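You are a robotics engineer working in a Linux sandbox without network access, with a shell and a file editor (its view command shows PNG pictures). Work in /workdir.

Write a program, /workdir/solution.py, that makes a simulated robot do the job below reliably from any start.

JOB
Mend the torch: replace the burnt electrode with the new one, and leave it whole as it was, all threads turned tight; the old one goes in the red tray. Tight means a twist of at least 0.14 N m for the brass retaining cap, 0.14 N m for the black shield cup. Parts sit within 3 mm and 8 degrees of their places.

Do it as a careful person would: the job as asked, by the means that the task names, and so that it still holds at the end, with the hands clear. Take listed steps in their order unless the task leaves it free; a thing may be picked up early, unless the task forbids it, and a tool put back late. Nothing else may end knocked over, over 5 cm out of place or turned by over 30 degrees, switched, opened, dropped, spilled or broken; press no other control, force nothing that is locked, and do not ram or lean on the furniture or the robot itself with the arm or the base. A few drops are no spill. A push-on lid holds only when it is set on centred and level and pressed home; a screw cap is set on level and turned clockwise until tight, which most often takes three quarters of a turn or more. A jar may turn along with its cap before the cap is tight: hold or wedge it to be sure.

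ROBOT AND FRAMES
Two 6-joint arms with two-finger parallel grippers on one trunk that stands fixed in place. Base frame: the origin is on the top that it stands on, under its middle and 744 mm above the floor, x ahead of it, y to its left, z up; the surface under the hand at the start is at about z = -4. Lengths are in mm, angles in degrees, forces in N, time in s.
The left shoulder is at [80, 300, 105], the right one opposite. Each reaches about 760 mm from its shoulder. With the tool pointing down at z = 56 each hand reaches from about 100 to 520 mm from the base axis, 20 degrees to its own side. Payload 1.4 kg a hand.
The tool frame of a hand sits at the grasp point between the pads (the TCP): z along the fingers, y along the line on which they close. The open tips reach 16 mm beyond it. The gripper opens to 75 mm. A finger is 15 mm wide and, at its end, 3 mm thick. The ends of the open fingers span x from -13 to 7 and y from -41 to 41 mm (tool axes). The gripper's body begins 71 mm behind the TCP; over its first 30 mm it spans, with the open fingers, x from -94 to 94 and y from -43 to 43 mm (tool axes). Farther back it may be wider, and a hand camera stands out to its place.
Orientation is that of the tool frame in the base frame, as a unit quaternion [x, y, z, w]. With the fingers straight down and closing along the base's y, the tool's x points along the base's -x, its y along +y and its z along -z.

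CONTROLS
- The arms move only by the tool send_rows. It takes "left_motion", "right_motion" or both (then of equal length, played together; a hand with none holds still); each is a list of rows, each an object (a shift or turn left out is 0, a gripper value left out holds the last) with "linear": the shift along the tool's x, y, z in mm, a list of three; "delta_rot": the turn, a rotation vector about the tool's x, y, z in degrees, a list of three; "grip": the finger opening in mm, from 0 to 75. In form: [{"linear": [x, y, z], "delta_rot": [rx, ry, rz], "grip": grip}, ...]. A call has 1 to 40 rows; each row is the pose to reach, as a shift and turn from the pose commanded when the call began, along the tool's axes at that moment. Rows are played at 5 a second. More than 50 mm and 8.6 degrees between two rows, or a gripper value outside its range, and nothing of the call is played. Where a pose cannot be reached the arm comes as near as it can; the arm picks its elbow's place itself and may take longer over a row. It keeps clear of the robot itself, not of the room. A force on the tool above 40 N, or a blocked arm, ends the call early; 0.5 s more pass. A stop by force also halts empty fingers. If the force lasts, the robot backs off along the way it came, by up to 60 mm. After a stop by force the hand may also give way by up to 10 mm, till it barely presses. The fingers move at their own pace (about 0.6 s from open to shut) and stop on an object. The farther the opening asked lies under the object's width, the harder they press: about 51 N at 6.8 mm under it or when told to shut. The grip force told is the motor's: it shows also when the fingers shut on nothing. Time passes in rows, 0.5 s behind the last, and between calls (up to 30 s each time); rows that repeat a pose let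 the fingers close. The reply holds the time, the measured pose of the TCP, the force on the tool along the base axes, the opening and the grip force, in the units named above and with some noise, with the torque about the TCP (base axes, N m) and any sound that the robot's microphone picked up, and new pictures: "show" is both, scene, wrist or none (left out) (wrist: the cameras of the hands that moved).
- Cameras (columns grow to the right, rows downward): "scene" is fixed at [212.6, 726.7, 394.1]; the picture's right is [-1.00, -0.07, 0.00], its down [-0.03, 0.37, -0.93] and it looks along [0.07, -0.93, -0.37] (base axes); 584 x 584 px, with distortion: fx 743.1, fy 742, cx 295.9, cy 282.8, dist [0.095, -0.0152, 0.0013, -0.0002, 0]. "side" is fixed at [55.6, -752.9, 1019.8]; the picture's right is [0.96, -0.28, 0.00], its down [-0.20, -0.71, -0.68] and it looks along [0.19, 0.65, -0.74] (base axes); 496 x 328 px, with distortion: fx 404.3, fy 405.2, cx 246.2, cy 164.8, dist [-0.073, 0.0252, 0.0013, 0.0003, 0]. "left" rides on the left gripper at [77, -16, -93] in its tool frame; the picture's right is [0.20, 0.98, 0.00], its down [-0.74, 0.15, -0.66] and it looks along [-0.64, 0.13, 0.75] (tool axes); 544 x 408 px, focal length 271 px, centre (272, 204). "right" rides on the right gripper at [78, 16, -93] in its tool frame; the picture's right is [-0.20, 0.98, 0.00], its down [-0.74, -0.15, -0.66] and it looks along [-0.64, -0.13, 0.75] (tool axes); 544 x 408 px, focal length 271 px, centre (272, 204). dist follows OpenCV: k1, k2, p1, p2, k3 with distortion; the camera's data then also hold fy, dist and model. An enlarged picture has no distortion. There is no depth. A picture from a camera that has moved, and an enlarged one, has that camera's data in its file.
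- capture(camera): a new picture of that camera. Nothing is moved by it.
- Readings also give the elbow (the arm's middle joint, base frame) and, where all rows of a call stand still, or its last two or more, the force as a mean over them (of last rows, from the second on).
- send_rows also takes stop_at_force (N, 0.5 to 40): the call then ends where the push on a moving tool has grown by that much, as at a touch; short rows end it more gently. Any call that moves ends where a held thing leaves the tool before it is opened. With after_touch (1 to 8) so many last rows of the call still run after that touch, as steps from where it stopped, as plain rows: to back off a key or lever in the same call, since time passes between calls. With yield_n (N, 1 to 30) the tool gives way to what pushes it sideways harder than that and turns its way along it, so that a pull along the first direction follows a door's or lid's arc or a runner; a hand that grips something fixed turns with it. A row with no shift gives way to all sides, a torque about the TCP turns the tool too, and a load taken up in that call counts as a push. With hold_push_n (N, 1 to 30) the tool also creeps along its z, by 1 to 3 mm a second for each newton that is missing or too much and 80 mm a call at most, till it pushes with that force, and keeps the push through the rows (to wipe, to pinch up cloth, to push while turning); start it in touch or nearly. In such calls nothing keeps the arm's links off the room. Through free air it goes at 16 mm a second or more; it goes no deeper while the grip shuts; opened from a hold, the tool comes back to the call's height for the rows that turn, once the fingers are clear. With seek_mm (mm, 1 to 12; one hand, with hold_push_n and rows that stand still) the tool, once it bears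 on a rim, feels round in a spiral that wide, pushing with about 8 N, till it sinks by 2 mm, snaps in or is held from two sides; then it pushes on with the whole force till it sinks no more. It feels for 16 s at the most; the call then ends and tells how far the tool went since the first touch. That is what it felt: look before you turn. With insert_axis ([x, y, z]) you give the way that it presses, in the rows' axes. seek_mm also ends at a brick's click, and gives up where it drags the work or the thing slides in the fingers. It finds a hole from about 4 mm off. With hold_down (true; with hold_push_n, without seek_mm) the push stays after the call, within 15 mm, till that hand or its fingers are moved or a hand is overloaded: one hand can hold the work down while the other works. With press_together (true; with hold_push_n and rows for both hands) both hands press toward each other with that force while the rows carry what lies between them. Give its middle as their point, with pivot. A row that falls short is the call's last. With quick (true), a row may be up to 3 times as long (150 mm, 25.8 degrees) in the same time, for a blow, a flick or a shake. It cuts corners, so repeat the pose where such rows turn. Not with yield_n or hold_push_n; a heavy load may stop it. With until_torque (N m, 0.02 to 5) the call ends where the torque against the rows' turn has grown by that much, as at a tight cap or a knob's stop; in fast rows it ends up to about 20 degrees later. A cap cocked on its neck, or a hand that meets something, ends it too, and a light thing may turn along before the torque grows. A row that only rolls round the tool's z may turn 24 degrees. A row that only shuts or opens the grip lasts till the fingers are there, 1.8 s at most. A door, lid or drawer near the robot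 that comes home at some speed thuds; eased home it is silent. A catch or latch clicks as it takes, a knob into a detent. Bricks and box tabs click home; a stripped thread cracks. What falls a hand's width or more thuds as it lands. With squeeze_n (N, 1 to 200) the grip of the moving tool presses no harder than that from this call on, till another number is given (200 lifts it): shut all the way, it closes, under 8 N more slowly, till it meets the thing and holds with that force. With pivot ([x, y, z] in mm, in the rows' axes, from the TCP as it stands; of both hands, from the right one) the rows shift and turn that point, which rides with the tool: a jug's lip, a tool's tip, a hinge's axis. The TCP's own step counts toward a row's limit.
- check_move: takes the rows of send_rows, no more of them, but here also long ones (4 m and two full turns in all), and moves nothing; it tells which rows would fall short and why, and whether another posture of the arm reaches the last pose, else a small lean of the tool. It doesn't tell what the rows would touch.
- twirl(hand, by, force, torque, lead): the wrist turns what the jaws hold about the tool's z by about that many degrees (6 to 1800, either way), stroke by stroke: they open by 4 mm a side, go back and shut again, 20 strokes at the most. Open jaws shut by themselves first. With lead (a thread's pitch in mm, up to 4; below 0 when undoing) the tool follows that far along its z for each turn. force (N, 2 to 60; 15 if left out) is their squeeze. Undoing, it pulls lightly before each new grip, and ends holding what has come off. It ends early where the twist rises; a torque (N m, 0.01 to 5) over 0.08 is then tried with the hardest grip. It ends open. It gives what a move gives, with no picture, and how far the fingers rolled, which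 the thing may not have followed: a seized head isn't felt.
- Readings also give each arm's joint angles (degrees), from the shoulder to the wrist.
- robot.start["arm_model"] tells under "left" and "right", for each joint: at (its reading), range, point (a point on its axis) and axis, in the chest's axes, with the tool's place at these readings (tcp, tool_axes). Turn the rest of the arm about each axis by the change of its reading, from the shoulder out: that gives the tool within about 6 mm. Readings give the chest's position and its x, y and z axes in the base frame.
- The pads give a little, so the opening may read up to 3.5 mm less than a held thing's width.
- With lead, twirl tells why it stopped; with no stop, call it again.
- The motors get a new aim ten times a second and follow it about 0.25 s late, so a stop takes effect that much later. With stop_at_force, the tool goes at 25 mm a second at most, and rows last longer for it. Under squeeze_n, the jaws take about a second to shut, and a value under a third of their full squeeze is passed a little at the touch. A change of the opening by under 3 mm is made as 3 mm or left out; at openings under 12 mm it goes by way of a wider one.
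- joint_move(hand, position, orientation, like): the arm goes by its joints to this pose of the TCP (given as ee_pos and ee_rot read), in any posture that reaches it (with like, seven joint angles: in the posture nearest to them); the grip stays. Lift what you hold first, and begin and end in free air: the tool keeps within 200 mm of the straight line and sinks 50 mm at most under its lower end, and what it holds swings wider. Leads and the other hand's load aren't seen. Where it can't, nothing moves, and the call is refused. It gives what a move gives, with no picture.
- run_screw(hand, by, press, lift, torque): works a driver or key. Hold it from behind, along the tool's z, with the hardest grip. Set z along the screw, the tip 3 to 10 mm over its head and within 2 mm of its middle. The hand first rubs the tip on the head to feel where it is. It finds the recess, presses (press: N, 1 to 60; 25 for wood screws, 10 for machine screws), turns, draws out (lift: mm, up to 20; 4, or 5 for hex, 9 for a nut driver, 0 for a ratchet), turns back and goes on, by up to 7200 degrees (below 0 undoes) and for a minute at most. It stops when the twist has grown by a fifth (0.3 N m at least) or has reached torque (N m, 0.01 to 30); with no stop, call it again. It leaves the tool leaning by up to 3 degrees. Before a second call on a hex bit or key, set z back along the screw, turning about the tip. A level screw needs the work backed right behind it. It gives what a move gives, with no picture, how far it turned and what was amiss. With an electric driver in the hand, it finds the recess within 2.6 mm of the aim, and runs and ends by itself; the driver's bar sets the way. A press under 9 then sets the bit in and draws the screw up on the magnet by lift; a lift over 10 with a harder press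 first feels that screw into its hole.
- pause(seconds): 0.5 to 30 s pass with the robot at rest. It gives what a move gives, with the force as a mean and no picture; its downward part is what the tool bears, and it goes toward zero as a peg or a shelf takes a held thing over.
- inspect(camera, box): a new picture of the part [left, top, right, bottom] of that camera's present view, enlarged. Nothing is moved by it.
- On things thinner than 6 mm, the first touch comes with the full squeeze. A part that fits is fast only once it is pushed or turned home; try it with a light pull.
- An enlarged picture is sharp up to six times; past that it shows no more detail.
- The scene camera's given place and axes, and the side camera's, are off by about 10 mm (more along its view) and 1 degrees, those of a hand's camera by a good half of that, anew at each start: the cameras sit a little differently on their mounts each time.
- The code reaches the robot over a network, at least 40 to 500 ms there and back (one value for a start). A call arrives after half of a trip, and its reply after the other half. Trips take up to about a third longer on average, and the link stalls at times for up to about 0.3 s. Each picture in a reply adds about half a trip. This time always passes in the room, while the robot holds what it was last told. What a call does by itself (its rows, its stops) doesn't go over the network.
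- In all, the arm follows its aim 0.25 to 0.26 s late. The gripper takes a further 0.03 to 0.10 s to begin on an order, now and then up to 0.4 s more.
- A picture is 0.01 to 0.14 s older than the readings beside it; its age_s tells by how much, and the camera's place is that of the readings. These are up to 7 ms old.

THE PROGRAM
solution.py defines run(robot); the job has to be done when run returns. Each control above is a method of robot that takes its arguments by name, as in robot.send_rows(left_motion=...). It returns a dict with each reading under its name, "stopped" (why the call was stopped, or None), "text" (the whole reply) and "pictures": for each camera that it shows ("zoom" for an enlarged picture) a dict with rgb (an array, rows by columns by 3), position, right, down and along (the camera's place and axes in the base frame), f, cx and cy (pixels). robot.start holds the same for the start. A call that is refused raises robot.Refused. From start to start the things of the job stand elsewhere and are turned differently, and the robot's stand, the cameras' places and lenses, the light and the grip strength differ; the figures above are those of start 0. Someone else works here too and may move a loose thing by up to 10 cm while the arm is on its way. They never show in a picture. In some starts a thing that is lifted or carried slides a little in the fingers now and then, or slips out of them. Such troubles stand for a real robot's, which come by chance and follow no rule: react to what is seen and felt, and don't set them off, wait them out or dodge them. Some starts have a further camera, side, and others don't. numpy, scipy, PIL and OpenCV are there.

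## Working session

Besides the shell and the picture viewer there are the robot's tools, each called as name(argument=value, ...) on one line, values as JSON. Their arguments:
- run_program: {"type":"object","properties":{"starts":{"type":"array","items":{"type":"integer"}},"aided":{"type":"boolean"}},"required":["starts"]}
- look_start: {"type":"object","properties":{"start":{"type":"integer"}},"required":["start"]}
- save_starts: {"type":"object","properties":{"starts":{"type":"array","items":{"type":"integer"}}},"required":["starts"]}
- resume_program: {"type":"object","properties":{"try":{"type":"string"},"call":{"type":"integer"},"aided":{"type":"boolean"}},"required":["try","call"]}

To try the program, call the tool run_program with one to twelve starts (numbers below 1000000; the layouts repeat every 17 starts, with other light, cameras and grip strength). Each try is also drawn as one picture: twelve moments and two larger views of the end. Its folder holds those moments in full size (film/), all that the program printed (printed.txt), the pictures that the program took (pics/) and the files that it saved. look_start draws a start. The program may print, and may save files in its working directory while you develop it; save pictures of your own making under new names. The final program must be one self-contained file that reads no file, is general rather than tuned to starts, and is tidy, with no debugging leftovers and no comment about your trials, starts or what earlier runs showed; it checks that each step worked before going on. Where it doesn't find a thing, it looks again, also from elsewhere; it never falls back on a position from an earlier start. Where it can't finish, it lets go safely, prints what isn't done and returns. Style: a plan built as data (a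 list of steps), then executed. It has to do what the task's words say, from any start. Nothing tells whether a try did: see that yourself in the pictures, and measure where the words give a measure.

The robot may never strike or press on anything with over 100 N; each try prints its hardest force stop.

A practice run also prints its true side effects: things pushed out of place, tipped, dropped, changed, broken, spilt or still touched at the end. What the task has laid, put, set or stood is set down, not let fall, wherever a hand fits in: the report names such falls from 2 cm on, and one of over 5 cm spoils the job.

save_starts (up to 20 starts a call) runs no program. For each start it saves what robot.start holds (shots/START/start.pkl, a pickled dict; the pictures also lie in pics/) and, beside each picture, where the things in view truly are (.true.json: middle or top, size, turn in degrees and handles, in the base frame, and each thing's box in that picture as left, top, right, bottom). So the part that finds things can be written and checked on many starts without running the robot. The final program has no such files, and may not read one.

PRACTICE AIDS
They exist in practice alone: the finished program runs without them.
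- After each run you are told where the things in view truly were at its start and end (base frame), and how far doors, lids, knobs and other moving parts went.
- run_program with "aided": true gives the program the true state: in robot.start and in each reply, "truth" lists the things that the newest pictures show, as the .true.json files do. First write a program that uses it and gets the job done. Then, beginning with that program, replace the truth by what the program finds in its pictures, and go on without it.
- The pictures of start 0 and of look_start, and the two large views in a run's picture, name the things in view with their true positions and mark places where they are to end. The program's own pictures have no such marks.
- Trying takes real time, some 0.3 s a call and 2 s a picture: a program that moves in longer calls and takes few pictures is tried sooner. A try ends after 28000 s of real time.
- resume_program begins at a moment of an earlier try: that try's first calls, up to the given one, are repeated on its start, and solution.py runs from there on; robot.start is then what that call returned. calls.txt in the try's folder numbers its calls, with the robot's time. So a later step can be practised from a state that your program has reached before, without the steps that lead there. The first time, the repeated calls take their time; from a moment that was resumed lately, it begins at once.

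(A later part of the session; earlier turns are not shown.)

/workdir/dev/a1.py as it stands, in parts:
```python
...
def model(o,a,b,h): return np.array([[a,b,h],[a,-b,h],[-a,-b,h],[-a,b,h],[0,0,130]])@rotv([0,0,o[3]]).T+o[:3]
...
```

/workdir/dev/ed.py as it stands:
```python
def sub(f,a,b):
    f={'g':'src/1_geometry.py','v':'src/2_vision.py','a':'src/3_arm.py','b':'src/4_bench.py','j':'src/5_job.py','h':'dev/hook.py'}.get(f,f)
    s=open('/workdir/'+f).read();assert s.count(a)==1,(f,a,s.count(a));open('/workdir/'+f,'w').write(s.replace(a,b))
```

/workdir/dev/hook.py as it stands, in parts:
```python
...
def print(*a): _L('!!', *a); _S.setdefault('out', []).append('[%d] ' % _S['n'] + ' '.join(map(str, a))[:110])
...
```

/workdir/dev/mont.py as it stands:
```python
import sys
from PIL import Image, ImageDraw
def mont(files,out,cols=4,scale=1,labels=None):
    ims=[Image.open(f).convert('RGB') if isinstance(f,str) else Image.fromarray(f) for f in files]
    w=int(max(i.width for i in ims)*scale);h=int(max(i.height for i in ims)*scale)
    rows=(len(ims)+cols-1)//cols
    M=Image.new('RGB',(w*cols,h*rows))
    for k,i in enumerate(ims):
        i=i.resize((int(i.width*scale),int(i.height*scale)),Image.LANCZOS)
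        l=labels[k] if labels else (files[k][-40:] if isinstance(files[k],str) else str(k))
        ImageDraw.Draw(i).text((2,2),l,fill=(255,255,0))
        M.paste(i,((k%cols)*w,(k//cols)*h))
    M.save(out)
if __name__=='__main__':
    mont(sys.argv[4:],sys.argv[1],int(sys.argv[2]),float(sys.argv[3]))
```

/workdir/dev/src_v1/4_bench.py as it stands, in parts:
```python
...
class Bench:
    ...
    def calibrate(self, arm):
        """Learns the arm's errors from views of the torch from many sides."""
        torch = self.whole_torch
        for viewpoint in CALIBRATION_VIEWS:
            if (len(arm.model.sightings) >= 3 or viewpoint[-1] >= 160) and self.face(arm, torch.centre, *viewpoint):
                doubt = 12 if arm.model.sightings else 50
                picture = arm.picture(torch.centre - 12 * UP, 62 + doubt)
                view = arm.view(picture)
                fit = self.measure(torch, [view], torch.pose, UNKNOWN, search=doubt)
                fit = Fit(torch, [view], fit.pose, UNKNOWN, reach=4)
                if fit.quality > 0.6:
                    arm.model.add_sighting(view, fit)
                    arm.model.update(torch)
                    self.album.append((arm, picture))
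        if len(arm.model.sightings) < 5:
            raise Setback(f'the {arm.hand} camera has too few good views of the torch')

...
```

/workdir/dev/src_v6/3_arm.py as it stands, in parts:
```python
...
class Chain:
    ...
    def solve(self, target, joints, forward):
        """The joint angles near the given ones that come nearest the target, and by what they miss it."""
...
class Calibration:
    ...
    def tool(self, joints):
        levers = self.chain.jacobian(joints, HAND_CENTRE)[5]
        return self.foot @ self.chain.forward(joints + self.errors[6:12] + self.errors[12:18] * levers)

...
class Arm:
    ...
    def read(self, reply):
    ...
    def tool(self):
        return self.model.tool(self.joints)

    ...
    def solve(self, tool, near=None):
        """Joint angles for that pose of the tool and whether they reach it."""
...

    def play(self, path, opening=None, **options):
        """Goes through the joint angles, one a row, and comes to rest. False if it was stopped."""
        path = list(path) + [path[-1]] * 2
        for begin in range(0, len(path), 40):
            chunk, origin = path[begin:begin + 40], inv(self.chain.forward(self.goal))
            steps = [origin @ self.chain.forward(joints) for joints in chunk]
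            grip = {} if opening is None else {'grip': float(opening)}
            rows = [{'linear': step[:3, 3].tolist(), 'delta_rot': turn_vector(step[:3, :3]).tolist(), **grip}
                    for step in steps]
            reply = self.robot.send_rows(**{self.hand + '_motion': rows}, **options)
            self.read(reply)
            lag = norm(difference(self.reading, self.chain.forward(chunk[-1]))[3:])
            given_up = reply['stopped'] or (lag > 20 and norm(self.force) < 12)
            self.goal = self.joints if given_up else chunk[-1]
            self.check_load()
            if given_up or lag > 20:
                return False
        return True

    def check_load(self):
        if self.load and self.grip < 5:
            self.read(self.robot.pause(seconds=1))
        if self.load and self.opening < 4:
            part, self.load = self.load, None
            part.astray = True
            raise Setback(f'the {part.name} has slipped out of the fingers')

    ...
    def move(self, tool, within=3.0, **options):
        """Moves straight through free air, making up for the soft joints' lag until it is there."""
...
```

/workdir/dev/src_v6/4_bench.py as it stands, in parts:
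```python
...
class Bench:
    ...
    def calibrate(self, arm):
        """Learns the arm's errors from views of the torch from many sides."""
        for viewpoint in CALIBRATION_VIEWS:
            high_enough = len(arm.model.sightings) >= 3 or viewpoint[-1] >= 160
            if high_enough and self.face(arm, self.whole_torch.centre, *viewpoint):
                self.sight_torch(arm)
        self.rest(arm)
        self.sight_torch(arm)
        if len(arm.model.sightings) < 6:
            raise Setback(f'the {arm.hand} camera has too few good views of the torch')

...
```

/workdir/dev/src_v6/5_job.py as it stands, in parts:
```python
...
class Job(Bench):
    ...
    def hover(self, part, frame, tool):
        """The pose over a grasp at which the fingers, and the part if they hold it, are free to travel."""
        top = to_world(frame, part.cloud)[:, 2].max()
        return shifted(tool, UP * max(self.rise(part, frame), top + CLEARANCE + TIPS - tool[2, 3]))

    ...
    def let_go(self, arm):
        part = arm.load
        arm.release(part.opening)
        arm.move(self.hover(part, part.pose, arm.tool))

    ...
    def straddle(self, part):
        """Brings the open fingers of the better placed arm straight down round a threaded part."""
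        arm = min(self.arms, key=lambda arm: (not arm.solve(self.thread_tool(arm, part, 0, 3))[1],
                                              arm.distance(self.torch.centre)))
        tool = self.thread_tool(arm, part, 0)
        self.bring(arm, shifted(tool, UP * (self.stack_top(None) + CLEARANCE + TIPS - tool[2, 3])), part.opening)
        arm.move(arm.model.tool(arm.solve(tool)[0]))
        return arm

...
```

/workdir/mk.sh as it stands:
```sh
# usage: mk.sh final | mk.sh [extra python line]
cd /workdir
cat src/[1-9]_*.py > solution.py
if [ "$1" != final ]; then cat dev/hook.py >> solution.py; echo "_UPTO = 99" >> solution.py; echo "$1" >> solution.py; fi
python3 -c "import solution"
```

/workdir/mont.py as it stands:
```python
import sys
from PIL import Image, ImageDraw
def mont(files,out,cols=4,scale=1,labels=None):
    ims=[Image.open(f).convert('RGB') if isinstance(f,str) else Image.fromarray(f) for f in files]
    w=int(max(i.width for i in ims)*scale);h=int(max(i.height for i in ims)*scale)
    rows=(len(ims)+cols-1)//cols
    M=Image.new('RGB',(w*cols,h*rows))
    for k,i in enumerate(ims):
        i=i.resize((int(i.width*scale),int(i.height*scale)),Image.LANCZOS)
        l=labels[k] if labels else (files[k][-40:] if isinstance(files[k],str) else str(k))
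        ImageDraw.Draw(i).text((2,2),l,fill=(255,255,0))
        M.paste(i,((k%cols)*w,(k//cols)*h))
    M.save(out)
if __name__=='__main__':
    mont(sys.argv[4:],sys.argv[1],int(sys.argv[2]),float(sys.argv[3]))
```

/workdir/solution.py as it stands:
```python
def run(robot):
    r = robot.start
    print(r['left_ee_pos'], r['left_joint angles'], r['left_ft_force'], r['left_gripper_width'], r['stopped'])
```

```bash
cd /workdir && cat > dev/e.py <<'EOF'
exec(open('/workdir/dev/ed.py').read())
sub('a','''        if self.load and self.opening < 4:
''','''        if self.load and (self.grip < 5 or self.opening < 4):
''')
sub('a','''    def play(self, path, opening=None, **options):''','''    def nearest(self, tool):
        """The pose nearest to that one which the arm can take."""
        return self.model.tool(self.solve(tool, self.joints)[0])

    def play(self, path, opening=None, **options):''')
sub('j','''arm.move(self.hover(part, part.pose, arm.tool))''','''arm.move(arm.nearest(self.hover(part, part.pose, arm.tool)))''')
sub('j','''arm.move(arm.model.tool(arm.solve(tool)[0]))''','''arm.move(arm.nearest(tool))''')
sub('b','''if len(arm.model.sightings) < 6:''','''if len(arm.model.sightings) < 5:''')
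EOF
python3 dev/e.py && sh mk.sh final && awk 'length>120{print FILENAME": "FNR}' solution.py; python3 - <<'EOF'
import glob,pickle,os
low=[]
for f in sorted(glob.glob('/workdir/runs/0[123]*/log.pkl')):
    rec=pickle.load(open(f,'rb'))['rec']
    for n,(nm,kw,r) in enumerate(rec):
        if nm=='pause': low.append((f.split('/')[3][:3]+f.split('start')[1][:-8],*[(r[h+'_gripper_width'],r[h+'_grip_force']) for h in('left','right') if r[h+'_gripper_width']<70]))
print(low)
EOF
```

```text
Traceback (most recent call last):
  File "<stdin>", line 4, in <module>
KeyError: 'rec'
```

```bash
cd /workdir && python3 - <<'EOF'
import glob,pickle,collections
c=collections.Counter()
for f in sorted(glob.glob('/workdir/runs/0[123]*/log.pkl')):
    for nm,kw,r in pickle.load(open(f,'rb')).get('rec',[]):
        if nm=='pause':
            for h in('left','right'):
                w,g=r[h+'_gripper_width'],r[h+'_grip_force']
                if w<70: c[('empty' if w<4 else 'w%d'%w, 'no force' if g<5 else 'force')]+=1
print(c)
EOF
tail -3 solution.py; grep -c hook solution.py
```

```text
Counter({('empty', 'no force'): 17, ('empty', 'force'): 8})
    undone = list(itertools.dropwhile(lambda step: job.attempt(*step), PLAN))
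    undone += [step for step in CLOSING if not job.attempt(*step)]
    print('Not done: ' + '; '.join(step[0] for step in undone) if undone else 'The torch is mended.')
0
```

run_program(starts=[5100,5101,5102,5103,5104,5105,5106,5107,5108,5109])

```text
start 5100: the program ran to its end; ended at 1366 s after 650 calls; force stops 0; side effects: none; picture: runs/036_start5100/film.png
truly, at the start (base frame, mm): new electrode middle [409.0, 85.0, 13.0], turned -2.0 degrees; black shield cup middle [338.0, 55.0, 89.0], turned -79.0 degrees; red tray top [308.0, 202.0, -3.0], turned -79.0 degrees; blue inlet guide middle [326.0, 392.0, 11.0], turned -168.0 degrees; red tray middle [308.0, 202.0, 5.0], turned -79.0 degrees; brass outlet guide middle [266.0, 384.0, 11.0], turned 12.0 degrees; torch leaflet middle [555.0, 120.0, 126.0], turned -74.0 degrees; yellow axle cap middle [172.0, 398.0, 1.0], turned 101.0 degrees; red pivot cap middle [160.0, 457.0, 1.0], turned 101.0 degrees; feed drive leaflet middle [499.0, 638.0, 126.0], turned -79.0 degrees; pressure roller middle [147.0, 521.0, -1.0], turned -79.0 degrees
truly, at the end (base frame, mm): new electrode middle [338.0, 55.0, 85.0], turned 20.0 degrees; black shield cup middle [338.0, 55.0, 89.0], turned 41.0 degrees; burnt electrode middle [312.0, 203.0, 4.0], turned -59.0 degrees; red tray top [308.0, 202.0, -3.0], turned -79.0 degrees; brass outlet guide middle [266.0, 384.0, 11.0], turned 12.0 degrees; blue inlet guide middle [326.0, 392.0, 11.0], turned -168.0 degrees; yellow axle cap middle [172.0, 398.0, 1.0], turned 101.0 degrees; red pivot cap middle [160.0, 457.0, 1.0], turned 101.0 degrees; red tray middle [308.0, 202.0, 5.0], turned -79.0 degrees; pressure roller middle [147.0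, 521.0, -1.0], turned -79.0 degrees; feed drive leaflet middle [499.0, 638.0, 126.0], turned -79.0 degrees; torch leaflet middle [555.0, 120.0, 126.0], turned -74.0 degrees
The torch is mended.

start 5101: the program ran to its end; ended at 1308 s after 642 calls; force stops 0; side effects: none; picture: runs/036_start5101/film.png
truly, at the start (base frame, mm): new electrode middle [290.0, -190.0, 10.0], turned -6.0 degrees; black shield cup middle [347.0, -43.0, 87.0], turned -89.0 degrees; red tray top [344.0, 107.0, -6.0], turned -89.0 degrees; blue inlet guide middle [395.0, 292.0, 8.0], turned -179.0 degrees; brass outlet guide middle [334.0, 294.0, 8.0], turned 1.0 degrees; yellow axle cap middle [244.0, 325.0, -2.0], turned 91.0 degrees; red pivot cap middle [242.0, 385.0, -2.0], turned 91.0 degrees; red tray middle [344.0, 107.0, 2.0], turned -89.0 degrees; pressure roller middle [241.0, 450.0, -4.0], turned -89.0 degrees; torch leaflet middle [589.0, -94.0, 123.0], turned -83.0 degrees; feed drive leaflet middle [609.0, 503.0, 123.0], turned -89.0 degrees; black roll knob middle [239.0, 520.0, 2.0], turned 91.0 degrees; square-bored drive roll middle [238.0, 595.0, -4.0], turned -89.0 degrees; pressure arm middle [319.0, 689.0, 10.0], turned 1.0 degrees
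truly, at the end (base frame, mm): new electrode middle [347.0, -43.0, 82.0], turned 7.0 degrees; black shield cup middle [347.0, -43.0, 87.0], turned 23.0 degrees; burnt electrode middle [348.0, 105.0, 1.0], turned -95.0 degrees; red tray top [344.0, 107.0, -6.0], turned -89.0 degrees; yellow axle cap middle [244.0, 325.0, -2.0], turned 91.0 degrees; brass outlet guide middle [334.0, 294.0, 8.0], turned 1.0 degrees; red pivot cap middle [242.0, 385.0, -2.0], turned 91.0 degrees; blue inlet guide middle [395.0, 292.0, 8.0], turned -179.0 degrees; pressure roller middle [241.0, 450.0, -4.0], turned -89.0 degrees; red tray middle [344.0, 107.0, 2.0], turned -89.0 degrees; black roll knob middle [239.0, 520.0, 2.0], turned 91.0 degrees; square-bored drive roll middle [238.0, 595.0, -4.0], turned -89.0 degrees
The torch is mended.

start 5102: the program ran to its end; ended at 1294 s after 663 calls; force stops 0; side effects: none; picture: runs/036_start5102/film.png
truly, at the start (base frame, mm): new electrode middle [141.0, -178.0, 10.0], turned 21.0 degrees; black shield cup middle [261.0, -30.0, 87.0], turned -102.0 degrees; red tray top [292.0, 116.0, -6.0], turned -102.0 degrees; blue inlet guide middle [384.0, 284.0, 8.0], turned 168.0 degrees; brass outlet guide middle [326.0, 300.0, 8.0], turned -12.0 degrees; yellow axle cap middle [245.0, 351.0, -2.0], turned 78.0 degrees; red pivot cap middle [257.0, 410.0, -2.0], turned 78.0 degrees; red tray middle [292.0, 116.0, 2.0], turned -102.0 degrees; feed drive leaflet middle [641.0, 441.0, 123.0], turned -102.0 degrees; torch leaflet middle [517.0, -2.0, 123.0], turned -104.0 degrees; square-bored drive roll middle [301.0, 615.0, -4.0], turned -102.0 degrees; pressure arm middle [401.0, 689.0, 10.0], turned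 -12.0 degrees
truly, at the end (base frame, mm): new electrode middle [261.0, -30.0, 82.0], turned -54.0 degrees; black shield cup middle [261.0, -30.0, 87.0], turned 15.0 degrees; burnt electrode middle [288.0, 108.0, 1.0], turned 59.0 degrees; red tray top [292.0, 116.0, -6.0], turned -102.0 degrees; yellow axle cap middle [245.0, 351.0, -2.0], turned 78.0 degrees; brass outlet guide middle [326.0, 300.0, 8.0], turned -12.0 degrees; red pivot cap middle [257.0, 410.0, -2.0], turned 78.0 degrees; blue inlet guide middle [384.0, 284.0, 8.0], turned 168.0 degrees; red tray middle [292.0, 116.0, 2.0], turned -102.0 degrees; torch leaflet middle [517.0, -2.0, 123.0], turned -104.0 degrees; feed drive leaflet middle [641.0, 441.0, 123.0], turned -102.0 degrees
The torch is mended.

start 5103: the program ran to its end; ended at 1290 s after 663 calls; force stops 0; side effects: none; picture: runs/036_start5103/film.png
truly, at the start (base frame, mm): new electrode middle [149.0, -149.0, 14.0], turned 161.0 degrees; black shield cup middle [241.0, -51.0, 91.0], turned -103.0 degrees; red tray top [276.0, 95.0, -2.0], turned -103.0 degrees; blue inlet guide middle [372.0, 260.0, 12.0], turned 167.0 degrees; brass outlet guide middle [315.0, 278.0, 12.0], turned -13.0 degrees; yellow axle cap middle [235.0, 331.0, 2.0], turned 77.0 degrees; red pivot cap middle [249.0, 389.0, 2.0], turned 77.0 degrees; pressure roller middle [264.0, 453.0, 0.0], turned -103.0 degrees; feed drive leaflet middle [633.0, 411.0, 127.0], turned -103.0 degrees; red tray middle [276.0, 95.0, 6.0], turned -103.0 degrees; black roll knob middle [280.0, 521.0, 6.0], turned 77.0 degrees; torch leaflet middle [506.0, -16.0, 127.0], turned -108.0 degrees; square-bored drive roll middle [297.0,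 594.0, 0.0], turned -103.0 degrees; pressure arm middle [400.0, 664.0, 14.0], turned -13.0 degrees
truly, at the end (base frame, mm): new electrode middle [241.0, -51.0, 86.0], turned 110.0 degrees; black shield cup middle [241.0, -51.0, 91.0], turned 12.0 degrees; burnt electrode middle [276.0, 82.0, 5.0], turned 58.0 degrees; red tray top [276.0, 95.0, -2.0], turned -103.0 degrees; yellow axle cap middle [235.0, 331.0, 2.0], turned 77.0 degrees; brass outlet guide middle [315.0, 278.0, 12.0], turned -13.0 degrees; red pivot cap middle [249.0, 389.0, 2.0], turned 77.0 degrees; blue inlet guide middle [372.0, 260.0, 12.0], turned 167.0 degrees; pressure roller middle [264.0, 453.0, 0.0], turned -103.0 degrees; red tray middle [276.0, 95.0, 6.0], turned -103.0 degrees; black roll knob middle [280.0, 521.0, 6.0], turned 77.0 degrees; square-bored drive roll middle [297.0, 594.0, 0.0], turned -103.0 degrees; feed drive leaflet middle [633.0, 411.0, 127.0], turned -103.0 degrees; torch leaflet middle [506.0, -16.0, 127.0], turned -108.0 degrees
The torch is mended.

start 5104: the program ran to its end; ended at 1228 s after 652 calls; force stops 0; side effects: none; picture: runs/036_start5104/film.png
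truly, at the start (base frame, mm): new electrode middle [296.0, -177.0, 20.0], turned -150.0 degrees; black shield cup middle [282.0, -13.0, 96.0], turned -96.0 degrees; red tray top [297.0, 136.0, 4.0], turned -96.0 degrees; blue inlet guide middle [369.0, 313.0, 18.0], turned 175.0 degrees; brass outlet guide middle [310.0, 323.0, 18.0], turned -6.0 degrees; yellow axle cap middle [224.0, 364.0, 8.0], turned 84.0 degrees; red tray middle [297.0, 136.0, 12.0], turned -96.0 degrees; red pivot cap middle [229.0, 424.0, 8.0], turned 84.0 degrees; torch leaflet middle [484.0, -97.0, 132.0], turned -93.0 degrees; pressure roller middle [236.0, 489.0, 6.0], turned -96.0 degrees; feed drive leaflet middle [607.0, 497.0, 132.0], turned -96.0 degrees; square-bored drive roll middle [250.0, 633.0, 6.0], turned -96.0 degrees; pressure arm middle [342.0, 717.0, 19.0], turned -6.0 degrees
truly, at the end (base frame, mm): black shield cup middle [282.0, -13.0, 96.0], turned 24.0 degrees; burnt electrode middle [299.0, 136.0, 10.0], turned -2.0 degrees; red tray top [297.0, 136.0, 4.0], turned -96.0 degrees; brass outlet guide middle [310.0, 323.0, 18.0], turned -6.0 degrees; yellow axle cap middle [224.0, 364.0, 8.0], turned 84.0 degrees; blue inlet guide middle [369.0, 313.0, 18.0], turned 175.0 degrees; red pivot cap middle [229.0, 424.0, 8.0], turned 84.0 degrees; red tray middle [297.0, 136.0, 12.0], turned -96.0 degrees; pressure roller middle [236.0, 489.0, 6.0], turned -96.0 degrees; torch leaflet middle [484.0, -97.0, 132.0], turned -93.0 degrees; square-bored drive roll middle [250.0, 633.0, 6.0], turned -96.0 degrees; feed drive leaflet middle [607.0, 497.0, 132.0], turned -96.0 degrees
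The torch is mended.

start 5105: the program ran to its end; ended at 1483 s after 659 calls; force stops 0; side effects: none; picture: runs/036_start5105/film.png
truly, at the start (base frame, mm): new electrode middle [280.0, -43.0, 19.0], turned -109.0 degrees; black shield cup middle [226.0, 40.0, 96.0], turned -89.0 degrees; red tray top [223.0, 190.0, 3.0], turned -89.0 degrees; blue inlet guide middle [274.0, 374.0, 17.0], turned -179.0 degrees; brass outlet guide middle [214.0, 376.0, 17.0], turned 1.0 degrees; red tray middle [223.0, 190.0, 11.0], turned -89.0 degrees; yellow axle cap middle [123.0, 407.0, 7.0], turned 91.0 degrees; torch leaflet middle [465.0, 74.0, 132.0], turned -81.0 degrees; feed drive leaflet middle [488.0, 586.0, 132.0], turned -89.0 degrees; square-bored drive roll middle [117.0, 677.0, 5.0], turned -89.0 degrees
truly, at the end (base frame, mm): new electrode middle [227.0, 40.0, 91.0], turned -94.0 degrees; black shield cup middle [226.0, 40.0, 96.0], turned 23.0 degrees; burnt electrode middle [226.0, 186.0, 10.0], turned 90.0 degrees; red tray top [223.0, 190.0, 3.0], turned -89.0 degrees; brass outlet guide middle [214.0, 376.0, 17.0], turned 1.0 degrees; blue inlet guide middle [274.0, 374.0, 17.0], turned -179.0 degrees; yellow axle cap middle [123.0, 407.0, 7.0], turned 91.0 degrees; red pivot cap middle [121.0, 467.0, 7.0], turned 91.0 degrees; red tray middle [223.0, 190.0, 11.0], turned -89.0 degrees; pressure roller middle [120.0, 532.0, 5.0], turned -89.0 degrees; black roll knob middle [118.0, 602.0, 11.0], turned 91.0 degrees; feed drive leaflet middle [488.0, 586.0, 132.0], turned -89.0 degrees; torch leaflet middle [465.0, 74.0, 132.0], turned -81.0 degrees; square-bored drive roll middle [117.0, 677.0, 5.0], turned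 -89.0 degrees
While trying to put the swirl ring on: the fingers shut to 0 mm, not on the swirl ring
The torch is mended.

start 5106: the program ran to its end; ended at 1369 s after 646 calls; force stops 0; side effects: none; picture: runs/036_start5106/film.png
truly, at the start (base frame, mm): new electrode middle [83.0, -119.0, 10.0], turned -75.0 degrees; black shield cup middle [184.0, -22.0, 86.0], turned -96.0 degrees; red tray top [199.0, 127.0, -6.0], turned -96.0 degrees; blue inlet guide middle [273.0, 303.0, 8.0], turned 174.0 degrees; brass outlet guide middle [213.0, 313.0, 8.0], turned -6.0 degrees; feed drive leaflet middle [512.0, 486.0, 123.0], turned -96.0 degrees; red tray middle [199.0, 127.0, 2.0], turned -96.0 degrees; yellow axle cap middle [127.0, 356.0, -2.0], turned 84.0 degrees; torch leaflet middle [402.0, -159.0, 123.0], turned -106.0 degrees; black roll knob middle [148.0, 550.0, 2.0], turned 84.0 degrees; square-bored drive roll middle [155.0, 624.0, -4.0], turned -96.0 degrees
truly, at the end (base frame, mm): new electrode middle [183.0, -22.0, 82.0], turned -138.0 degrees; black shield cup middle [184.0, -22.0, 86.0], turned 20.0 degrees; burnt electrode middle [196.0, 128.0, 1.0], turned 87.0 degrees; red tray top [199.0, 127.0, -6.0], turned -96.0 degrees; brass outlet guide middle [213.0, 313.0, 8.0], turned -6.0 degrees; blue inlet guide middle [273.0, 303.0, 8.0], turned 174.0 degrees; yellow axle cap middle [127.0, 356.0, -2.0], turned 84.0 degrees; red tray middle [199.0, 127.0, 2.0], turned -96.0 degrees; torch leaflet middle [402.0, -159.0, 123.0], turned -106.0 degrees; black roll knob middle [148.0, 550.0, 2.0], turned 84.0 degrees; feed drive leaflet middle [512.0, 486.0, 123.0], turned -96.0 degrees; square-bored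 drive roll middle [155.0, 624.0, -4.0], turned -96.0 degrees
The torch is mended.

start 5107: the program ran to its end; ended at 1222 s after 665 calls; force stops 0; side effects: none; picture: runs/036_start5107/film.png
truly, at the start (base frame, mm): new electrode middle [225.0, 7.0, 18.0], turned -27.0 degrees; black shield cup middle [293.0, -80.0, 94.0], turned -90.0 degrees; red tray top [292.0, 70.0, 2.0], turned -90.0 degrees; blue inlet guide middle [346.0, 254.0, 16.0], turned -180.0 degrees; brass outlet guide middle [286.0, 257.0, 16.0], turned 0.0 degrees; torch leaflet middle [457.0, -161.0, 130.0], turned -89.0 degrees; feed drive leaflet middle [564.0, 462.0, 130.0], turned -90.0 degrees; yellow axle cap middle [196.0, 290.0, 6.0], turned 90.0 degrees; red pivot cap middle [196.0, 350.0, 6.0], turned 90.0 degrees; red tray middle [292.0, 70.0, 10.0], turned -90.0 degrees
truly, at the end (base frame, mm): new electrode middle [293.0, -80.0, 90.0], turned -16.0 degrees; black shield cup middle [293.0, -80.0, 94.0], turned 17.0 degrees; burnt electrode middle [294.0, 64.0, 8.0], turned -177.0 degrees; red tray top [292.0, 70.0, 2.0], turned -90.0 degrees; brass outlet guide middle [286.0, 257.0, 16.0], turned 0.0 degrees; yellow axle cap middle [196.0, 290.0, 6.0], turned 90.0 degrees; red pivot cap middle [196.0, 350.0, 6.0], turned 90.0 degrees; blue inlet guide middle [346.0, 254.0, 16.0], turned -180.0 degrees; red tray middle [292.0, 70.0, 10.0], turned -90.0 degrees; torch leaflet middle [457.0, -161.0, 130.0], turned -89.0 degrees; feed drive leaflet middle [564.0, 462.0, 130.0], turned -90.0 degrees
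The torch is mended.

start 5108: the program ran to its end; ended at 1223 s after 639 calls; force stops 0; side effects: none; picture: runs/036_start5108/film.png
truly, at the start (base frame, mm): new electrode middle [282.0, -175.0, 13.0], turned -135.0 degrees; black shield cup middle [264.0, -9.0, 89.0], turned -93.0 degrees; red tray top [272.0, 140.0, -3.0], turned -93.0 degrees; blue inlet guide middle [337.0, 320.0, 11.0], turned 177.0 degrees; brass outlet guide middle [277.0, 327.0, 11.0], turned -3.0 degrees; red tray middle [272.0, 140.0, 5.0], turned -93.0 degrees; yellow axle cap middle [189.0, 365.0, 1.0], turned 87.0 degrees; red pivot cap middle [192.0, 425.0, 1.0], turned 87.0 degrees; feed drive leaflet middle [566.0, 515.0, 125.0], turned -93.0 degrees; pressure roller middle [195.0, 490.0, -1.0], turned -93.0 degrees; torch leaflet middle [493.0, -30.0, 125.0], turned -103.0 degrees; black roll knob middle [199.0, 560.0, 5.0], turned 87.0 degrees; square-bored drive roll middle [203.0, 635.0, -1.0], turned -93.0 degrees
truly, at the end (base frame, mm): new electrode middle [264.0, -9.0, 85.0], turned -81.0 degrees; black shield cup middle [264.0, -9.0, 89.0], turned 45.0 degrees; burnt electrode middle [278.0, 139.0, 3.0], turned -90.0 degrees; red tray top [272.0, 140.0, -3.0], turned -93.0 degrees; brass outlet guide middle [277.0, 327.0, 11.0], turned -3.0 degrees; yellow axle cap middle [189.0, 365.0, 1.0], turned 87.0 degrees; blue inlet guide middle [337.0, 320.0, 11.0], turned 177.0 degrees; red pivot cap middle [192.0, 425.0, 1.0], turned 87.0 degrees; red tray middle [272.0, 140.0, 5.0], turned -93.0 degrees; pressure roller middle [195.0, 490.0, -1.0], turned -93.0 degrees; black roll knob middle [199.0, 560.0, 5.0], turned 87.0 degrees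; square-bored drive roll middle [203.0, 635.0, -1.0], turned -93.0 degrees; torch leaflet middle [493.0, -30.0, 125.0], turned -103.0 degrees; feed drive leaflet middle [566.0, 515.0, 125.0], turned -93.0 degrees
The torch is mended.

start 5109: the program ran to its end; ended at 1247 s after 647 calls; force stops 0; side effects: none; picture: runs/036_start5109/film.png
truly, at the start (base frame, mm): new electrode middle [175.0, -117.0, 13.0], turned -71.0 degrees; black shield cup middle [269.0, 8.0, 89.0], turned -82.0 degrees; red tray top [247.0, 157.0, -3.0], turned -82.0 degrees; blue inlet guide middle [274.0, 346.0, 11.0], turned -171.0 degrees; brass outlet guide middle [215.0, 341.0, 11.0], turned 9.0 degrees; red tray middle [247.0, 157.0, 5.0], turned -82.0 degrees; torch leaflet middle [482.0, -50.0, 125.0], turned -83.0 degrees; feed drive leaflet middle [460.0, 583.0, 125.0], turned -82.0 degrees; yellow axle cap middle [121.0, 360.0, 1.0], turned 98.0 degrees; red pivot cap middle [112.0, 420.0, 1.0], turned 98.0 degrees; black roll knob middle [92.0, 553.0, 5.0], turned 98.0 degrees
truly, at the end (base frame, mm): new electrode middle [269.0, 9.0, 85.0], turned -107.0 degrees; black shield cup middle [269.0, 8.0, 89.0], turned 34.0 degrees; burnt electrode middle [255.0, 159.0, 3.0], turned -89.0 degrees; red tray top [247.0, 157.0, -3.0], turned -82.0 degrees; brass outlet guide middle [215.0, 341.0, 11.0], turned 9.0 degrees; blue inlet guide middle [274.0, 346.0, 11.0], turned -171.0 degrees; yellow axle cap middle [121.0, 360.0, 1.0], turned 98.0 degrees; red tray middle [247.0, 157.0, 5.0], turned -82.0 degrees; red pivot cap middle [112.0, 420.0, 1.0], turned 98.0 degrees; pressure roller middle [102.0, 484.0, -1.0], turned -82.0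 degrees; black roll knob middle [92.0, 553.0, 5.0], turned 98.0 degrees; feed drive leaflet middle [460.0, 583.0, 125.0], turned -82.0 degrees; torch leaflet middle [482.0, -50.0, 125.0], turned -83.0 degrees
The torch is mended.
```

```bash
cd /workdir && python3 - <<'EOF'
exec(open('/workdir/dev/lib.py').read())
fs=sorted([f for f in glob.glob('runs/036_start5104/pics/*.png') if '/000_' not in f],key=lambda f:int(os.path.basename(f).split('_')[0]))
n=lambda f:int(os.path.basename(f).split('_')[0])
sel=[f for f in fs if 318<n(f)<460][::2][:15]+fs[-9:-6]
mont([np.array(Image.open(f).convert('RGB'))[::-1,::-1] for f in sel],'v/a.png',6,.36,[str(n(f)) for f in sel])
EOF
rm -rf dev/src_v7; cp -r src dev/src_v7; cmp solution.py runs/036_start5104/solution.py && echo same
```

```text
same
```

View /workdir/v/a.png

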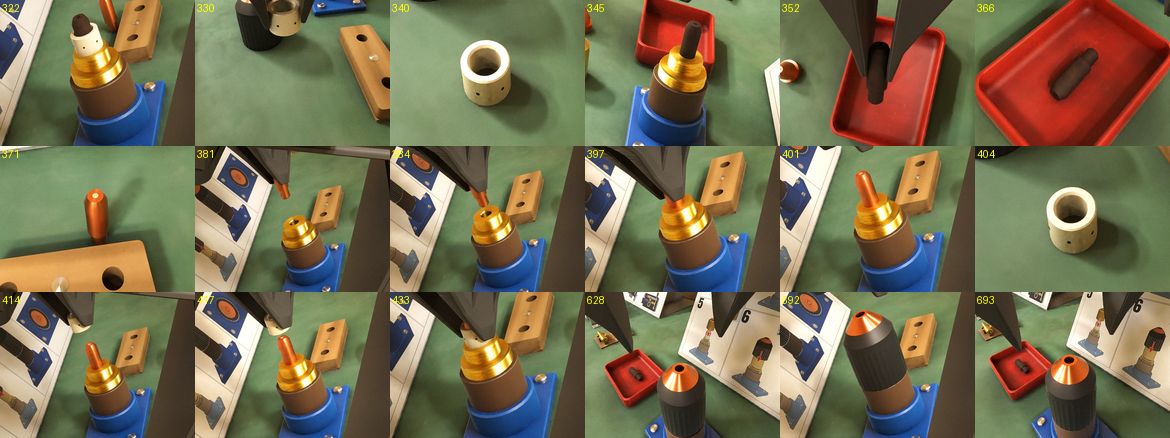

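run_program(starts=[5110,5111,5112,5113,5114,5115,5116])

```text
start 5110: the program ran to its end; ended at 1279 s after 668 calls; force stops 0; side effects: none; picture: runs/037_start5110/film.png
truly, at the start (base frame, mm): new electrode middle [160.0, -95.0, 16.0], turned -61.0 degrees; black shield cup middle [243.0, -10.0, 92.0], turned -86.0 degrees; red tray top [234.0, 139.0, 0.0], turned -86.0 degrees; blue inlet guide middle [277.0, 325.0, 14.0], turned -176.0 degrees; brass outlet guide middle [217.0, 326.0, 14.0], turned 4.0 degrees; red tray middle [234.0, 139.0, 8.0], turned -86.0 degrees; feed drive leaflet middle [482.0, 546.0, 128.0], turned -86.0 degrees; torch leaflet middle [516.0, -31.0, 128.0], turned -86.0 degrees; yellow axle cap middle [125.0, 353.0, 4.0], turned 94.0 degrees; black roll knob middle [112.0, 547.0, 8.0], turned 94.0 degrees
truly, at the end (base frame, mm): new electrode middle [244.0, -10.0, 88.0], turned -84.0 degrees; black shield cup middle [243.0, -10.0, 92.0], turned 34.0 degrees; burnt electrode middle [239.0, 139.0, 6.0], turned -92.0 degrees; red tray top [234.0, 139.0, 0.0], turned -86.0 degrees; brass outlet guide middle [217.0, 326.0, 14.0], turned 4.0 degrees; blue inlet guide middle [277.0, 325.0, 14.0], turned -176.0 degrees; yellow axle cap middle [125.0, 353.0, 4.0], turned 94.0 degrees; red pivot cap middle [121.0, 412.0, 4.0], turned 94.0 degrees; red tray middle [234.0, 139.0, 8.0], turned -86.0 degrees; black roll knob middle [112.0, 547.0, 8.0], turned 94.0 degrees; feed drive leaflet middle [482.0, 546.0, 128.0], turned -86.0 degrees; square-bored drive roll middle [107.0, 622.0, 2.0], turned -86.0 degrees; torch leaflet middle [516.0, -31.0, 128.0], turned -86.0 degrees
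While trying to take the retaining cap off: the retaining cap has slipped out of the fingers
The torch is mended.

start 5111: the program ran to its end; ended at 1361 s after 695 calls; force stops 0; side effects: none; picture: runs/037_start5111/film.png
truly, at the start (base frame, mm): new electrode middle [264.0, -73.0, 12.0], turned 117.0 degrees; black shield cup middle [348.0, 45.0, 88.0], turned -78.0 degrees; red tray top [426.0, 86.0, -4.0], turned 108.0 degrees; blue inlet guide middle [331.0, 382.0, 10.0], turned -168.0 degrees; brass outlet guide middle [272.0, 374.0, 10.0], turned 12.0 degrees; red tray middle [426.0, 86.0, 4.0], turned 108.0 degrees; yellow axle cap middle [177.0, 387.0, 0.0], turned 102.0 degrees; torch leaflet middle [598.0, 72.0, 125.0], turned -80.0 degrees; red pivot cap middle [164.0, 445.0, 0.0], turned 102.0 degrees; feed drive leaflet middle [501.0, 631.0, 125.0], turned -78.0 degrees; black roll knob middle [136.0, 577.0, 4.0], turned 102.0 degrees
truly, at the end (base frame, mm): new electrode middle [348.0, 46.0, 84.0], turned 121.0 degrees; copper torch nozzle middle [348.0, 46.0, 105.0], turned -83.0 degrees; brass retaining cap middle [348.0, 45.0, 87.0], turned 21.0 degrees; black shield cup middle [348.0, 45.0, 88.0], turned 41.0 degrees; burnt electrode middle [426.0, 90.0, 3.0], turned 4.0 degrees; red tray top [426.0, 86.0, -4.0], turned 108.0 degrees; brass outlet guide middle [272.0, 374.0, 10.0], turned 12.0 degrees; yellow axle cap middle [177.0, 387.0, 0.0], turned 102.0 degrees; blue inlet guide middle [331.0, 382.0, 10.0], turned -168.0 degrees; red pivot cap middle [164.0, 445.0, 0.0], turned 102.0 degrees; black roll knob middle [136.0, 577.0, 4.0], turned 102.0 degrees; square-bored drive roll middle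 [120.0, 651.0, -2.0], turned -78.0 degrees; red tray middle [426.0, 86.0, 4.0], turned 108.0 degrees; feed drive leaflet middle [501.0, 631.0, 125.0], turned -78.0 degrees
While trying to take the retaining cap off: the retaining cap has slipped out of the fingers
The torch is mended.

start 5112: the program ran to its end; ended at 1270 s after 644 calls; force stops 0; side effects: none; picture: runs/037_start5112/film.png
truly, at the start (base frame, mm): new electrode middle [424.0, -98.0, 20.0], turned -86.0 degrees; black shield cup middle [314.0, -30.0, 96.0], turned -78.0 degrees; red tray top [283.0, 117.0, 4.0], turned -78.0 degrees; blue inlet guide middle [300.0, 307.0, 18.0], turned -168.0 degrees; brass outlet guide middle [241.0, 299.0, 18.0], turned 12.0 degrees; red tray middle [283.0, 117.0, 12.0], turned -78.0 degrees; feed drive leaflet middle [473.0, 554.0, 132.0], turned -78.0 degrees; torch leaflet middle [570.0, -80.0, 132.0], turned -84.0 degrees; yellow axle cap middle [146.0, 313.0, 8.0], turned 102.0 degrees; red pivot cap middle [134.0, 372.0, 8.0], turned 102.0 degrees; pressure roller middle [121.0, 435.0, 6.0], turned -78.0 degrees; black roll knob middle [107.0, 504.0, 12.0], turned 102.0 degrees
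truly, at the end (base frame, mm): new electrode middle [313.0, -30.0, 92.0], turned -53.0 degrees; black shield cup middle [314.0, -30.0, 96.0], turned 30.0 degrees; burnt electrode middle [287.0, 117.0, 10.0], turned -88.0 degrees; red tray top [283.0, 117.0, 4.0], turned -78.0 degrees; brass outlet guide middle [241.0, 299.0, 18.0], turned 12.0 degrees; blue inlet guide middle [300.0, 307.0, 18.0], turned -168.0 degrees; yellow axle cap middle [146.0, 313.0, 8.0], turned 102.0 degrees; red pivot cap middle [134.0, 372.0, 8.0], turned 102.0 degrees; pressure roller middle [121.0, 435.0, 6.0], turned -78.0 degrees; red tray middle [283.0, 117.0, 12.0], turned -78.0 degrees; black roll knob middle [107.0, 504.0, 12.0], turned 102.0 degrees; feed drive leaflet middle [473.0, 554.0, 132.0], turned -78.0 degrees; torch leaflet middle [570.0, -80.0, 132.0], turned -84.0 degrees
The torch is mended.

start 5113: the program ran to its end; ended at 1222 s after 646 calls; force stops 0; side effects: none; picture: runs/037_start5113/film.png
truly, at the start (base frame, mm): new electrode middle [165.0, -18.0, 10.0], turned 56.0 degrees; black shield cup middle [275.0, -42.0, 86.0], turned -87.0 degrees; red tray top [268.0, 108.0, -6.0], turned -87.0 degrees; blue inlet guide middle [314.0, 293.0, 8.0], turned -177.0 degrees; brass outlet guide middle [254.0, 295.0, 8.0], turned 3.0 degrees; feed drive leaflet middle [522.0, 511.0, 123.0], turned -87.0 degrees; torch leaflet middle [513.0, -69.0, 123.0], turned -83.0 degrees; red tray middle [268.0, 108.0, 2.0], turned -87.0 degrees; yellow axle cap middle [162.0, 323.0, -2.0], turned 93.0 degrees; red pivot cap middle [159.0, 383.0, -2.0], turned 93.0 degrees; pressure roller middle [156.0, 448.0, -4.0], turned -87.0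 degrees
truly, at the end (base frame, mm): new electrode middle [275.0, -42.0, 82.0], turned 65.0 degrees; black shield cup middle [275.0, -42.0, 86.0], turned 12.0 degrees; burnt electrode middle [265.0, 110.0, 1.0], turned -86.0 degrees; red tray top [267.0, 108.0, -6.0], turned -87.0 degrees; brass outlet guide middle [254.0, 295.0, 8.0], turned 3.0 degrees; blue inlet guide middle [314.0, 293.0, 8.0], turned -177.0 degrees; pressure roller middle [156.0, 448.0, -4.0], turned -87.0 degrees; red tray middle [267.0, 108.0, 2.0], turned -87.0 degrees; feed drive leaflet middle [522.0, 511.0, 123.0], turned -87.0 degrees; torch leaflet middle [513.0, -69.0, 123.0], turned -83.0 degrees; pressure arm middle [228.0, 689.0, 10.0], turned 3.0 degrees
While trying to put the new electrode in: the new electrode has slipped out of the fingers
The torch is mended.

start 5114: the program ran to its end; ended at 1203 s after 643 calls; force stops 0; side effects: none; picture: runs/037_start5114/film.png
truly, at the start (base frame, mm): new electrode middle [108.0, -45.0, 14.0], turned 85.0 degrees; black shield cup middle [241.0, -86.0, 90.0], turned -94.0 degrees; red tray top [251.0, 63.0, -2.0], turned -94.0 degrees; blue inlet guide middle [318.0, 242.0, 12.0], turned 176.0 degrees; brass outlet guide middle [259.0, 250.0, 12.0], turned -4.0 degrees; feed drive leaflet middle [551.0, 434.0, 126.0], turned -94.0 degrees; yellow axle cap middle [171.0, 289.0, 2.0], turned 86.0 degrees; red pivot cap middle [175.0, 349.0, 2.0], turned 86.0 degrees; torch leaflet middle [457.0, -86.0, 126.0], turned -90.0 degrees; pressure roller middle [180.0, 414.0, 0.0], turned -94.0 degrees; red tray middle [251.0, 63.0, 6.0], turned -94.0 degrees; black roll knob middle [184.0, 484.0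, 6.0], turned 86.0 degrees; pressure arm middle [279.0, 645.0, 13.0], turned -4.0 degrees
truly, at the end (base frame, mm): new electrode middle [241.0, -86.0, 86.0], turned 56.0 degrees; black shield cup middle [241.0, -86.0, 90.0], turned 26.0 degrees; burnt electrode middle [242.0, 60.0, 4.0], turned -3.0 degrees; red tray top [251.0, 63.0, -2.0], turned -94.0 degrees; brass outlet guide middle [259.0, 250.0, 12.0], turned -4.0 degrees; yellow axle cap middle [171.0, 289.0, 2.0], turned 86.0 degrees; blue inlet guide middle [318.0, 242.0, 12.0], turned 176.0 degrees; red pivot cap middle [175.0, 349.0, 2.0], turned 86.0 degrees; pressure roller middle [180.0, 414.0, 0.0], turned -94.0 degrees; black roll knob middle [184.0, 484.0, 6.0], turned 86.0 degrees; red tray middle [251.0, 63.0, 6.0], turned -94.0 degrees; feed drive leaflet middle [551.0, 434.0, 126.0], turned -94.0 degrees; torch leaflet middle [457.0, -86.0, 126.0], turned -90.0 degrees; pressure arm middle [279.0, 645.0, 13.0], turned -4.0 degrees
The torch is mended.

start 5115: the program ran to its end; ended at 1549 s after 692 calls; force stops 0; side effects: torch burnt was dropped, not set down; picture: runs/037_start5115/film.png
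truly, at the start (base frame, mm): new electrode middle [98.0, -53.0, 15.0], turned 37.0 degrees; black shield cup middle [165.0, -38.0, 91.0], turned -101.0 degrees; red tray top [194.0, 109.0, -1.0], turned -101.0 degrees; blue inlet guide middle [283.0, 278.0, 13.0], turned 169.0 degrees; feed drive leaflet middle [539.0, 438.0, 127.0], turned -101.0 degrees; brass outlet guide middle [225.0, 293.0, 13.0], turned -11.0 degrees; torch leaflet middle [380.0, -113.0, 127.0], turned -90.0 degrees; yellow axle cap middle [143.0, 343.0, 3.0], turned 79.0 degrees; red pivot cap middle [155.0, 402.0, 3.0], turned 79.0 degrees; red tray middle [194.0, 109.0, 7.0], turned -101.0 degrees; square-bored drive roll middle [195.0, 608.0, 1.0], turned -101.0 degrees; pressure arm middle [295.0, 682.0, 14.0], turned -11.0 degrees
truly, at the end (base frame, mm): new electrode middle [165.0, -38.0, 87.0], turned 16.0 degrees; black shield cup middle [165.0, -38.0, 91.0], turned 27.0 degrees; burnt electrode middle [192.0, 128.0, 5.0], turned 166.0 degrees; red tray top [194.0, 109.0, -1.0], turned -101.0 degrees; brass outlet guide middle [225.0, 293.0, 13.0], turned -11.0 degrees; blue inlet guide middle [283.0, 278.0, 13.0], turned 169.0 degrees; yellow axle cap middle [143.0, 343.0, 3.0], turned 79.0 degrees; red pivot cap middle [155.0, 402.0, 3.0], turned 79.0 degrees; red tray middle [194.0, 109.0, 7.0], turned -101.0 degrees; torch leaflet middle [380.0, -113.0, 127.0], turned -90.0 degrees; feed drive leaflet middle [539.0, 438.0, 127.0], turned -101.0 degrees; square-bored drive roll middle [195.0, 608.0, 1.0], turned -101.0 degrees
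While trying to put the burnt electrode in the tray: the burnt electrode has slipped out of the fingers
While trying to put the burnt electrode in the tray: the burnt electrode is not where it was
The torch is mended.

start 5116: the program ran to its end; ended at 1290 s after 640 calls; force stops 0; side effects: none; picture: runs/037_start5116/film.png
truly, at the start (base frame, mm): new electrode middle [227.0, -193.0, 14.0], turned -11.0 degrees; black shield cup middle [296.0, -118.0, 90.0], turned -105.0 degrees; brass outlet guide middle [379.0, 209.0, 12.0], turned -15.0 degrees; red pivot cap middle [316.0, 322.0, 2.0], turned 75.0 degrees; torch leaflet middle [462.0, -286.0, 126.0], turned -115.0 degrees; blue inlet guide middle [436.0, 190.0, 12.0], turned 165.0 degrees; yellow axle cap middle [300.0, 264.0, 2.0], turned 75.0 degrees; pressure roller middle [333.0, 385.0, 0.0], turned -105.0 degrees; black roll knob middle [351.0, 452.0, 6.0], turned 75.0 degrees; square-bored drive roll middle [370.0, 525.0, 0.0], turned -105.0 degrees; feed drive leaflet middle [700.0, 333.0, 126.0], turned -105.0 degrees; red tray middle [335.0, 27.0, 6.0], turned -105.0 degrees; pressure arm middle [474.0, 592.0, 13.0], turned -15.0 degrees; orange-knobbed tensioner middle [515.0, 667.0, 4.0], turned -105.0 degrees
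truly, at the end (base frame, mm): new electrode middle [297.0, -118.0, 86.0], turned 26.0 degrees; black shield cup middle [296.0, -118.0, 90.0], turned 7.0 degrees; burnt electrode middle [329.0, 27.0, 4.0], turned 66.0 degrees; red tray top [335.0, 27.0, -2.0], turned -105.0 degrees; yellow axle cap middle [300.0, 264.0, 2.0], turned 75.0 degrees; red pivot cap middle [316.0, 322.0, 2.0], turned 75.0 degrees; pressure roller middle [333.0, 385.0, 0.0], turned -105.0 degrees; brass outlet guide middle [379.0, 209.0, 12.0], turned -15.0 degrees; black roll knob middle [351.0, 452.0, 6.0], turned 75.0 degrees; torch leaflet middle [462.0, -286.0, 126.0], turned -115.0 degrees; blue inlet guide middle [436.0, 190.0, 12.0], turned 165.0 degrees; red tray middle [335.0, 27.0, 6.0], turned -105.0 degrees; pressure arm middle [474.0, 592.0, 13.0], turned -15.0 degrees
The torch is mended.
```

```bash
cd /workdir && sed -n 285,385p runs/037_start5115/calls.txt | awk '{printf "%s:%s%.1f ", $1,substr($4,1,1),$2-t; t=$2}'; echo; python3 - <<'EOF'
exec(open('/workdir/dev/lib.py').read())
d='runs/037_start5115'
fs=sorted([f for f in glob.glob(d+'/pics/*.png') if '/000_' not in f],key=lambda f:int(os.path.basename(f).split('_')[0]))
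C=[l.split() for l in open(d+'/calls.txt') if l[0].isdigit()]
ns=[int(c[0]) for c in C if c[3] in('inspect','capture')];p=[int(c[0]) for c in C if c[3]=='pause'];print(len(ns),len(fs),p)
F=dict(zip(ns,fs));k=[n for n in ns if n<p[0]][-2:]+[n for n in ns if n>p[0]][:22]
mont([np.array(Image.open(F[n]).convert('RGB'))[::-1,::-1] for n in k],'v/a.png',6,.38,[str(n) for n in k])
EOF
```

```text
285:s677.4 286:s1.6 287:s1.7 288:s1.6 289:s1.4 290:s1.4 291:s1.4 292:s2.1 293:s2.6 294:s1.4 295:i0.4 296:s10.0 297:s4.8 298:i0.3 299:i0.8 300:s2.8 301:s1.4 302:s1.4 303:s2.6 304:s2.8 305:s4.5 306:i0.3 307:i0.5 308:s2.7 309:s1.4 310:s1.4 311:s1.4 312:s1.4 313:s1.5 314:s1.4 315:s1.6 316:s2.8 317:i0.3 318:s7.6 319:i0.3 320:i0.7 321:s2.5 322:s1.5 323:s1.5 324:s2.7 325:s2.8 326:s1.6 327:s2.0 328:s4.7 329:s4.0 330:i0.4 331:i0.6 332:s17.6 333:s5.0 334:i0.4 335:i0.7 336:s2.0 337:s2.1 338:s5.0 339:s4.2 340:i0.4 341:i0.7 342:s5.2 343:c0.4 344:s5.6 345:s2.8 346:i0.4 347:s3.4 348:i0.3 349:s6.7 350:s4.5 351:i0.3 352:s2.6 353:i0.3 354:s1.8 355:s2.6 356:s3.8 357:s2.1 358:i0.4 359:i0.8 360:s2.1 361:i0.3 362:i0.7 363:s1.9 364:s1.4 365:s1.4 366:s1.4 367:s1.7 368:s1.7 369:s1.6 370:s1.7 371:s1.5 372:s1.4 373:i0.3 374:i0.7 375:s2.0 376:s1.4 377:s1.5 378:s1.4 379:s1.5 380:s1.4 381:s1.4 382:s1.4 383:i0.3 384:i0.8 385:s1.9 
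161 161 []Traceback (most recent call last):
  File "<stdin>", line 6, in <module>
IndexError: list index out of range
```

View /workdir/v/a.png

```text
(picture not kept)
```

```bash
cd /workdir && cat > dev/pics.py <<'EOF'
# pics.py RUNDIR from to [cols scale]: montage of an unlogged try's pictures by call number
exec(open('/workdir/dev/lib.py').read())
d='/workdir/runs/'+sys.argv[1]
fs=sorted([f for f in glob.glob(d+'/pics/*.png') if '/000_' not in f],key=lambda f:int(os.path.basename(f).split('_')[0]))
ns=[int(c[0]) for c in (l.split() for l in open(d+'/calls.txt') if l[0].isdigit()) if c[3] in('inspect','capture')]
F=dict(zip(ns[len(ns)-len(fs):],fs));k=[n for n in F if int(sys.argv[2])<=n<=int(sys.argv[3])]
mont([np.array(Image.open(F[n]).convert('RGB'))[::-1,::-1] for n in k],'/workdir/v/a.png',int((sys.argv[4:] or [4])[0]),float((sys.argv[5:] or [.45])[0]),[str(n) for n in k])
EOF
python3 dev/pics.py 037_start5115 319 348
```

```text
(no output)
```

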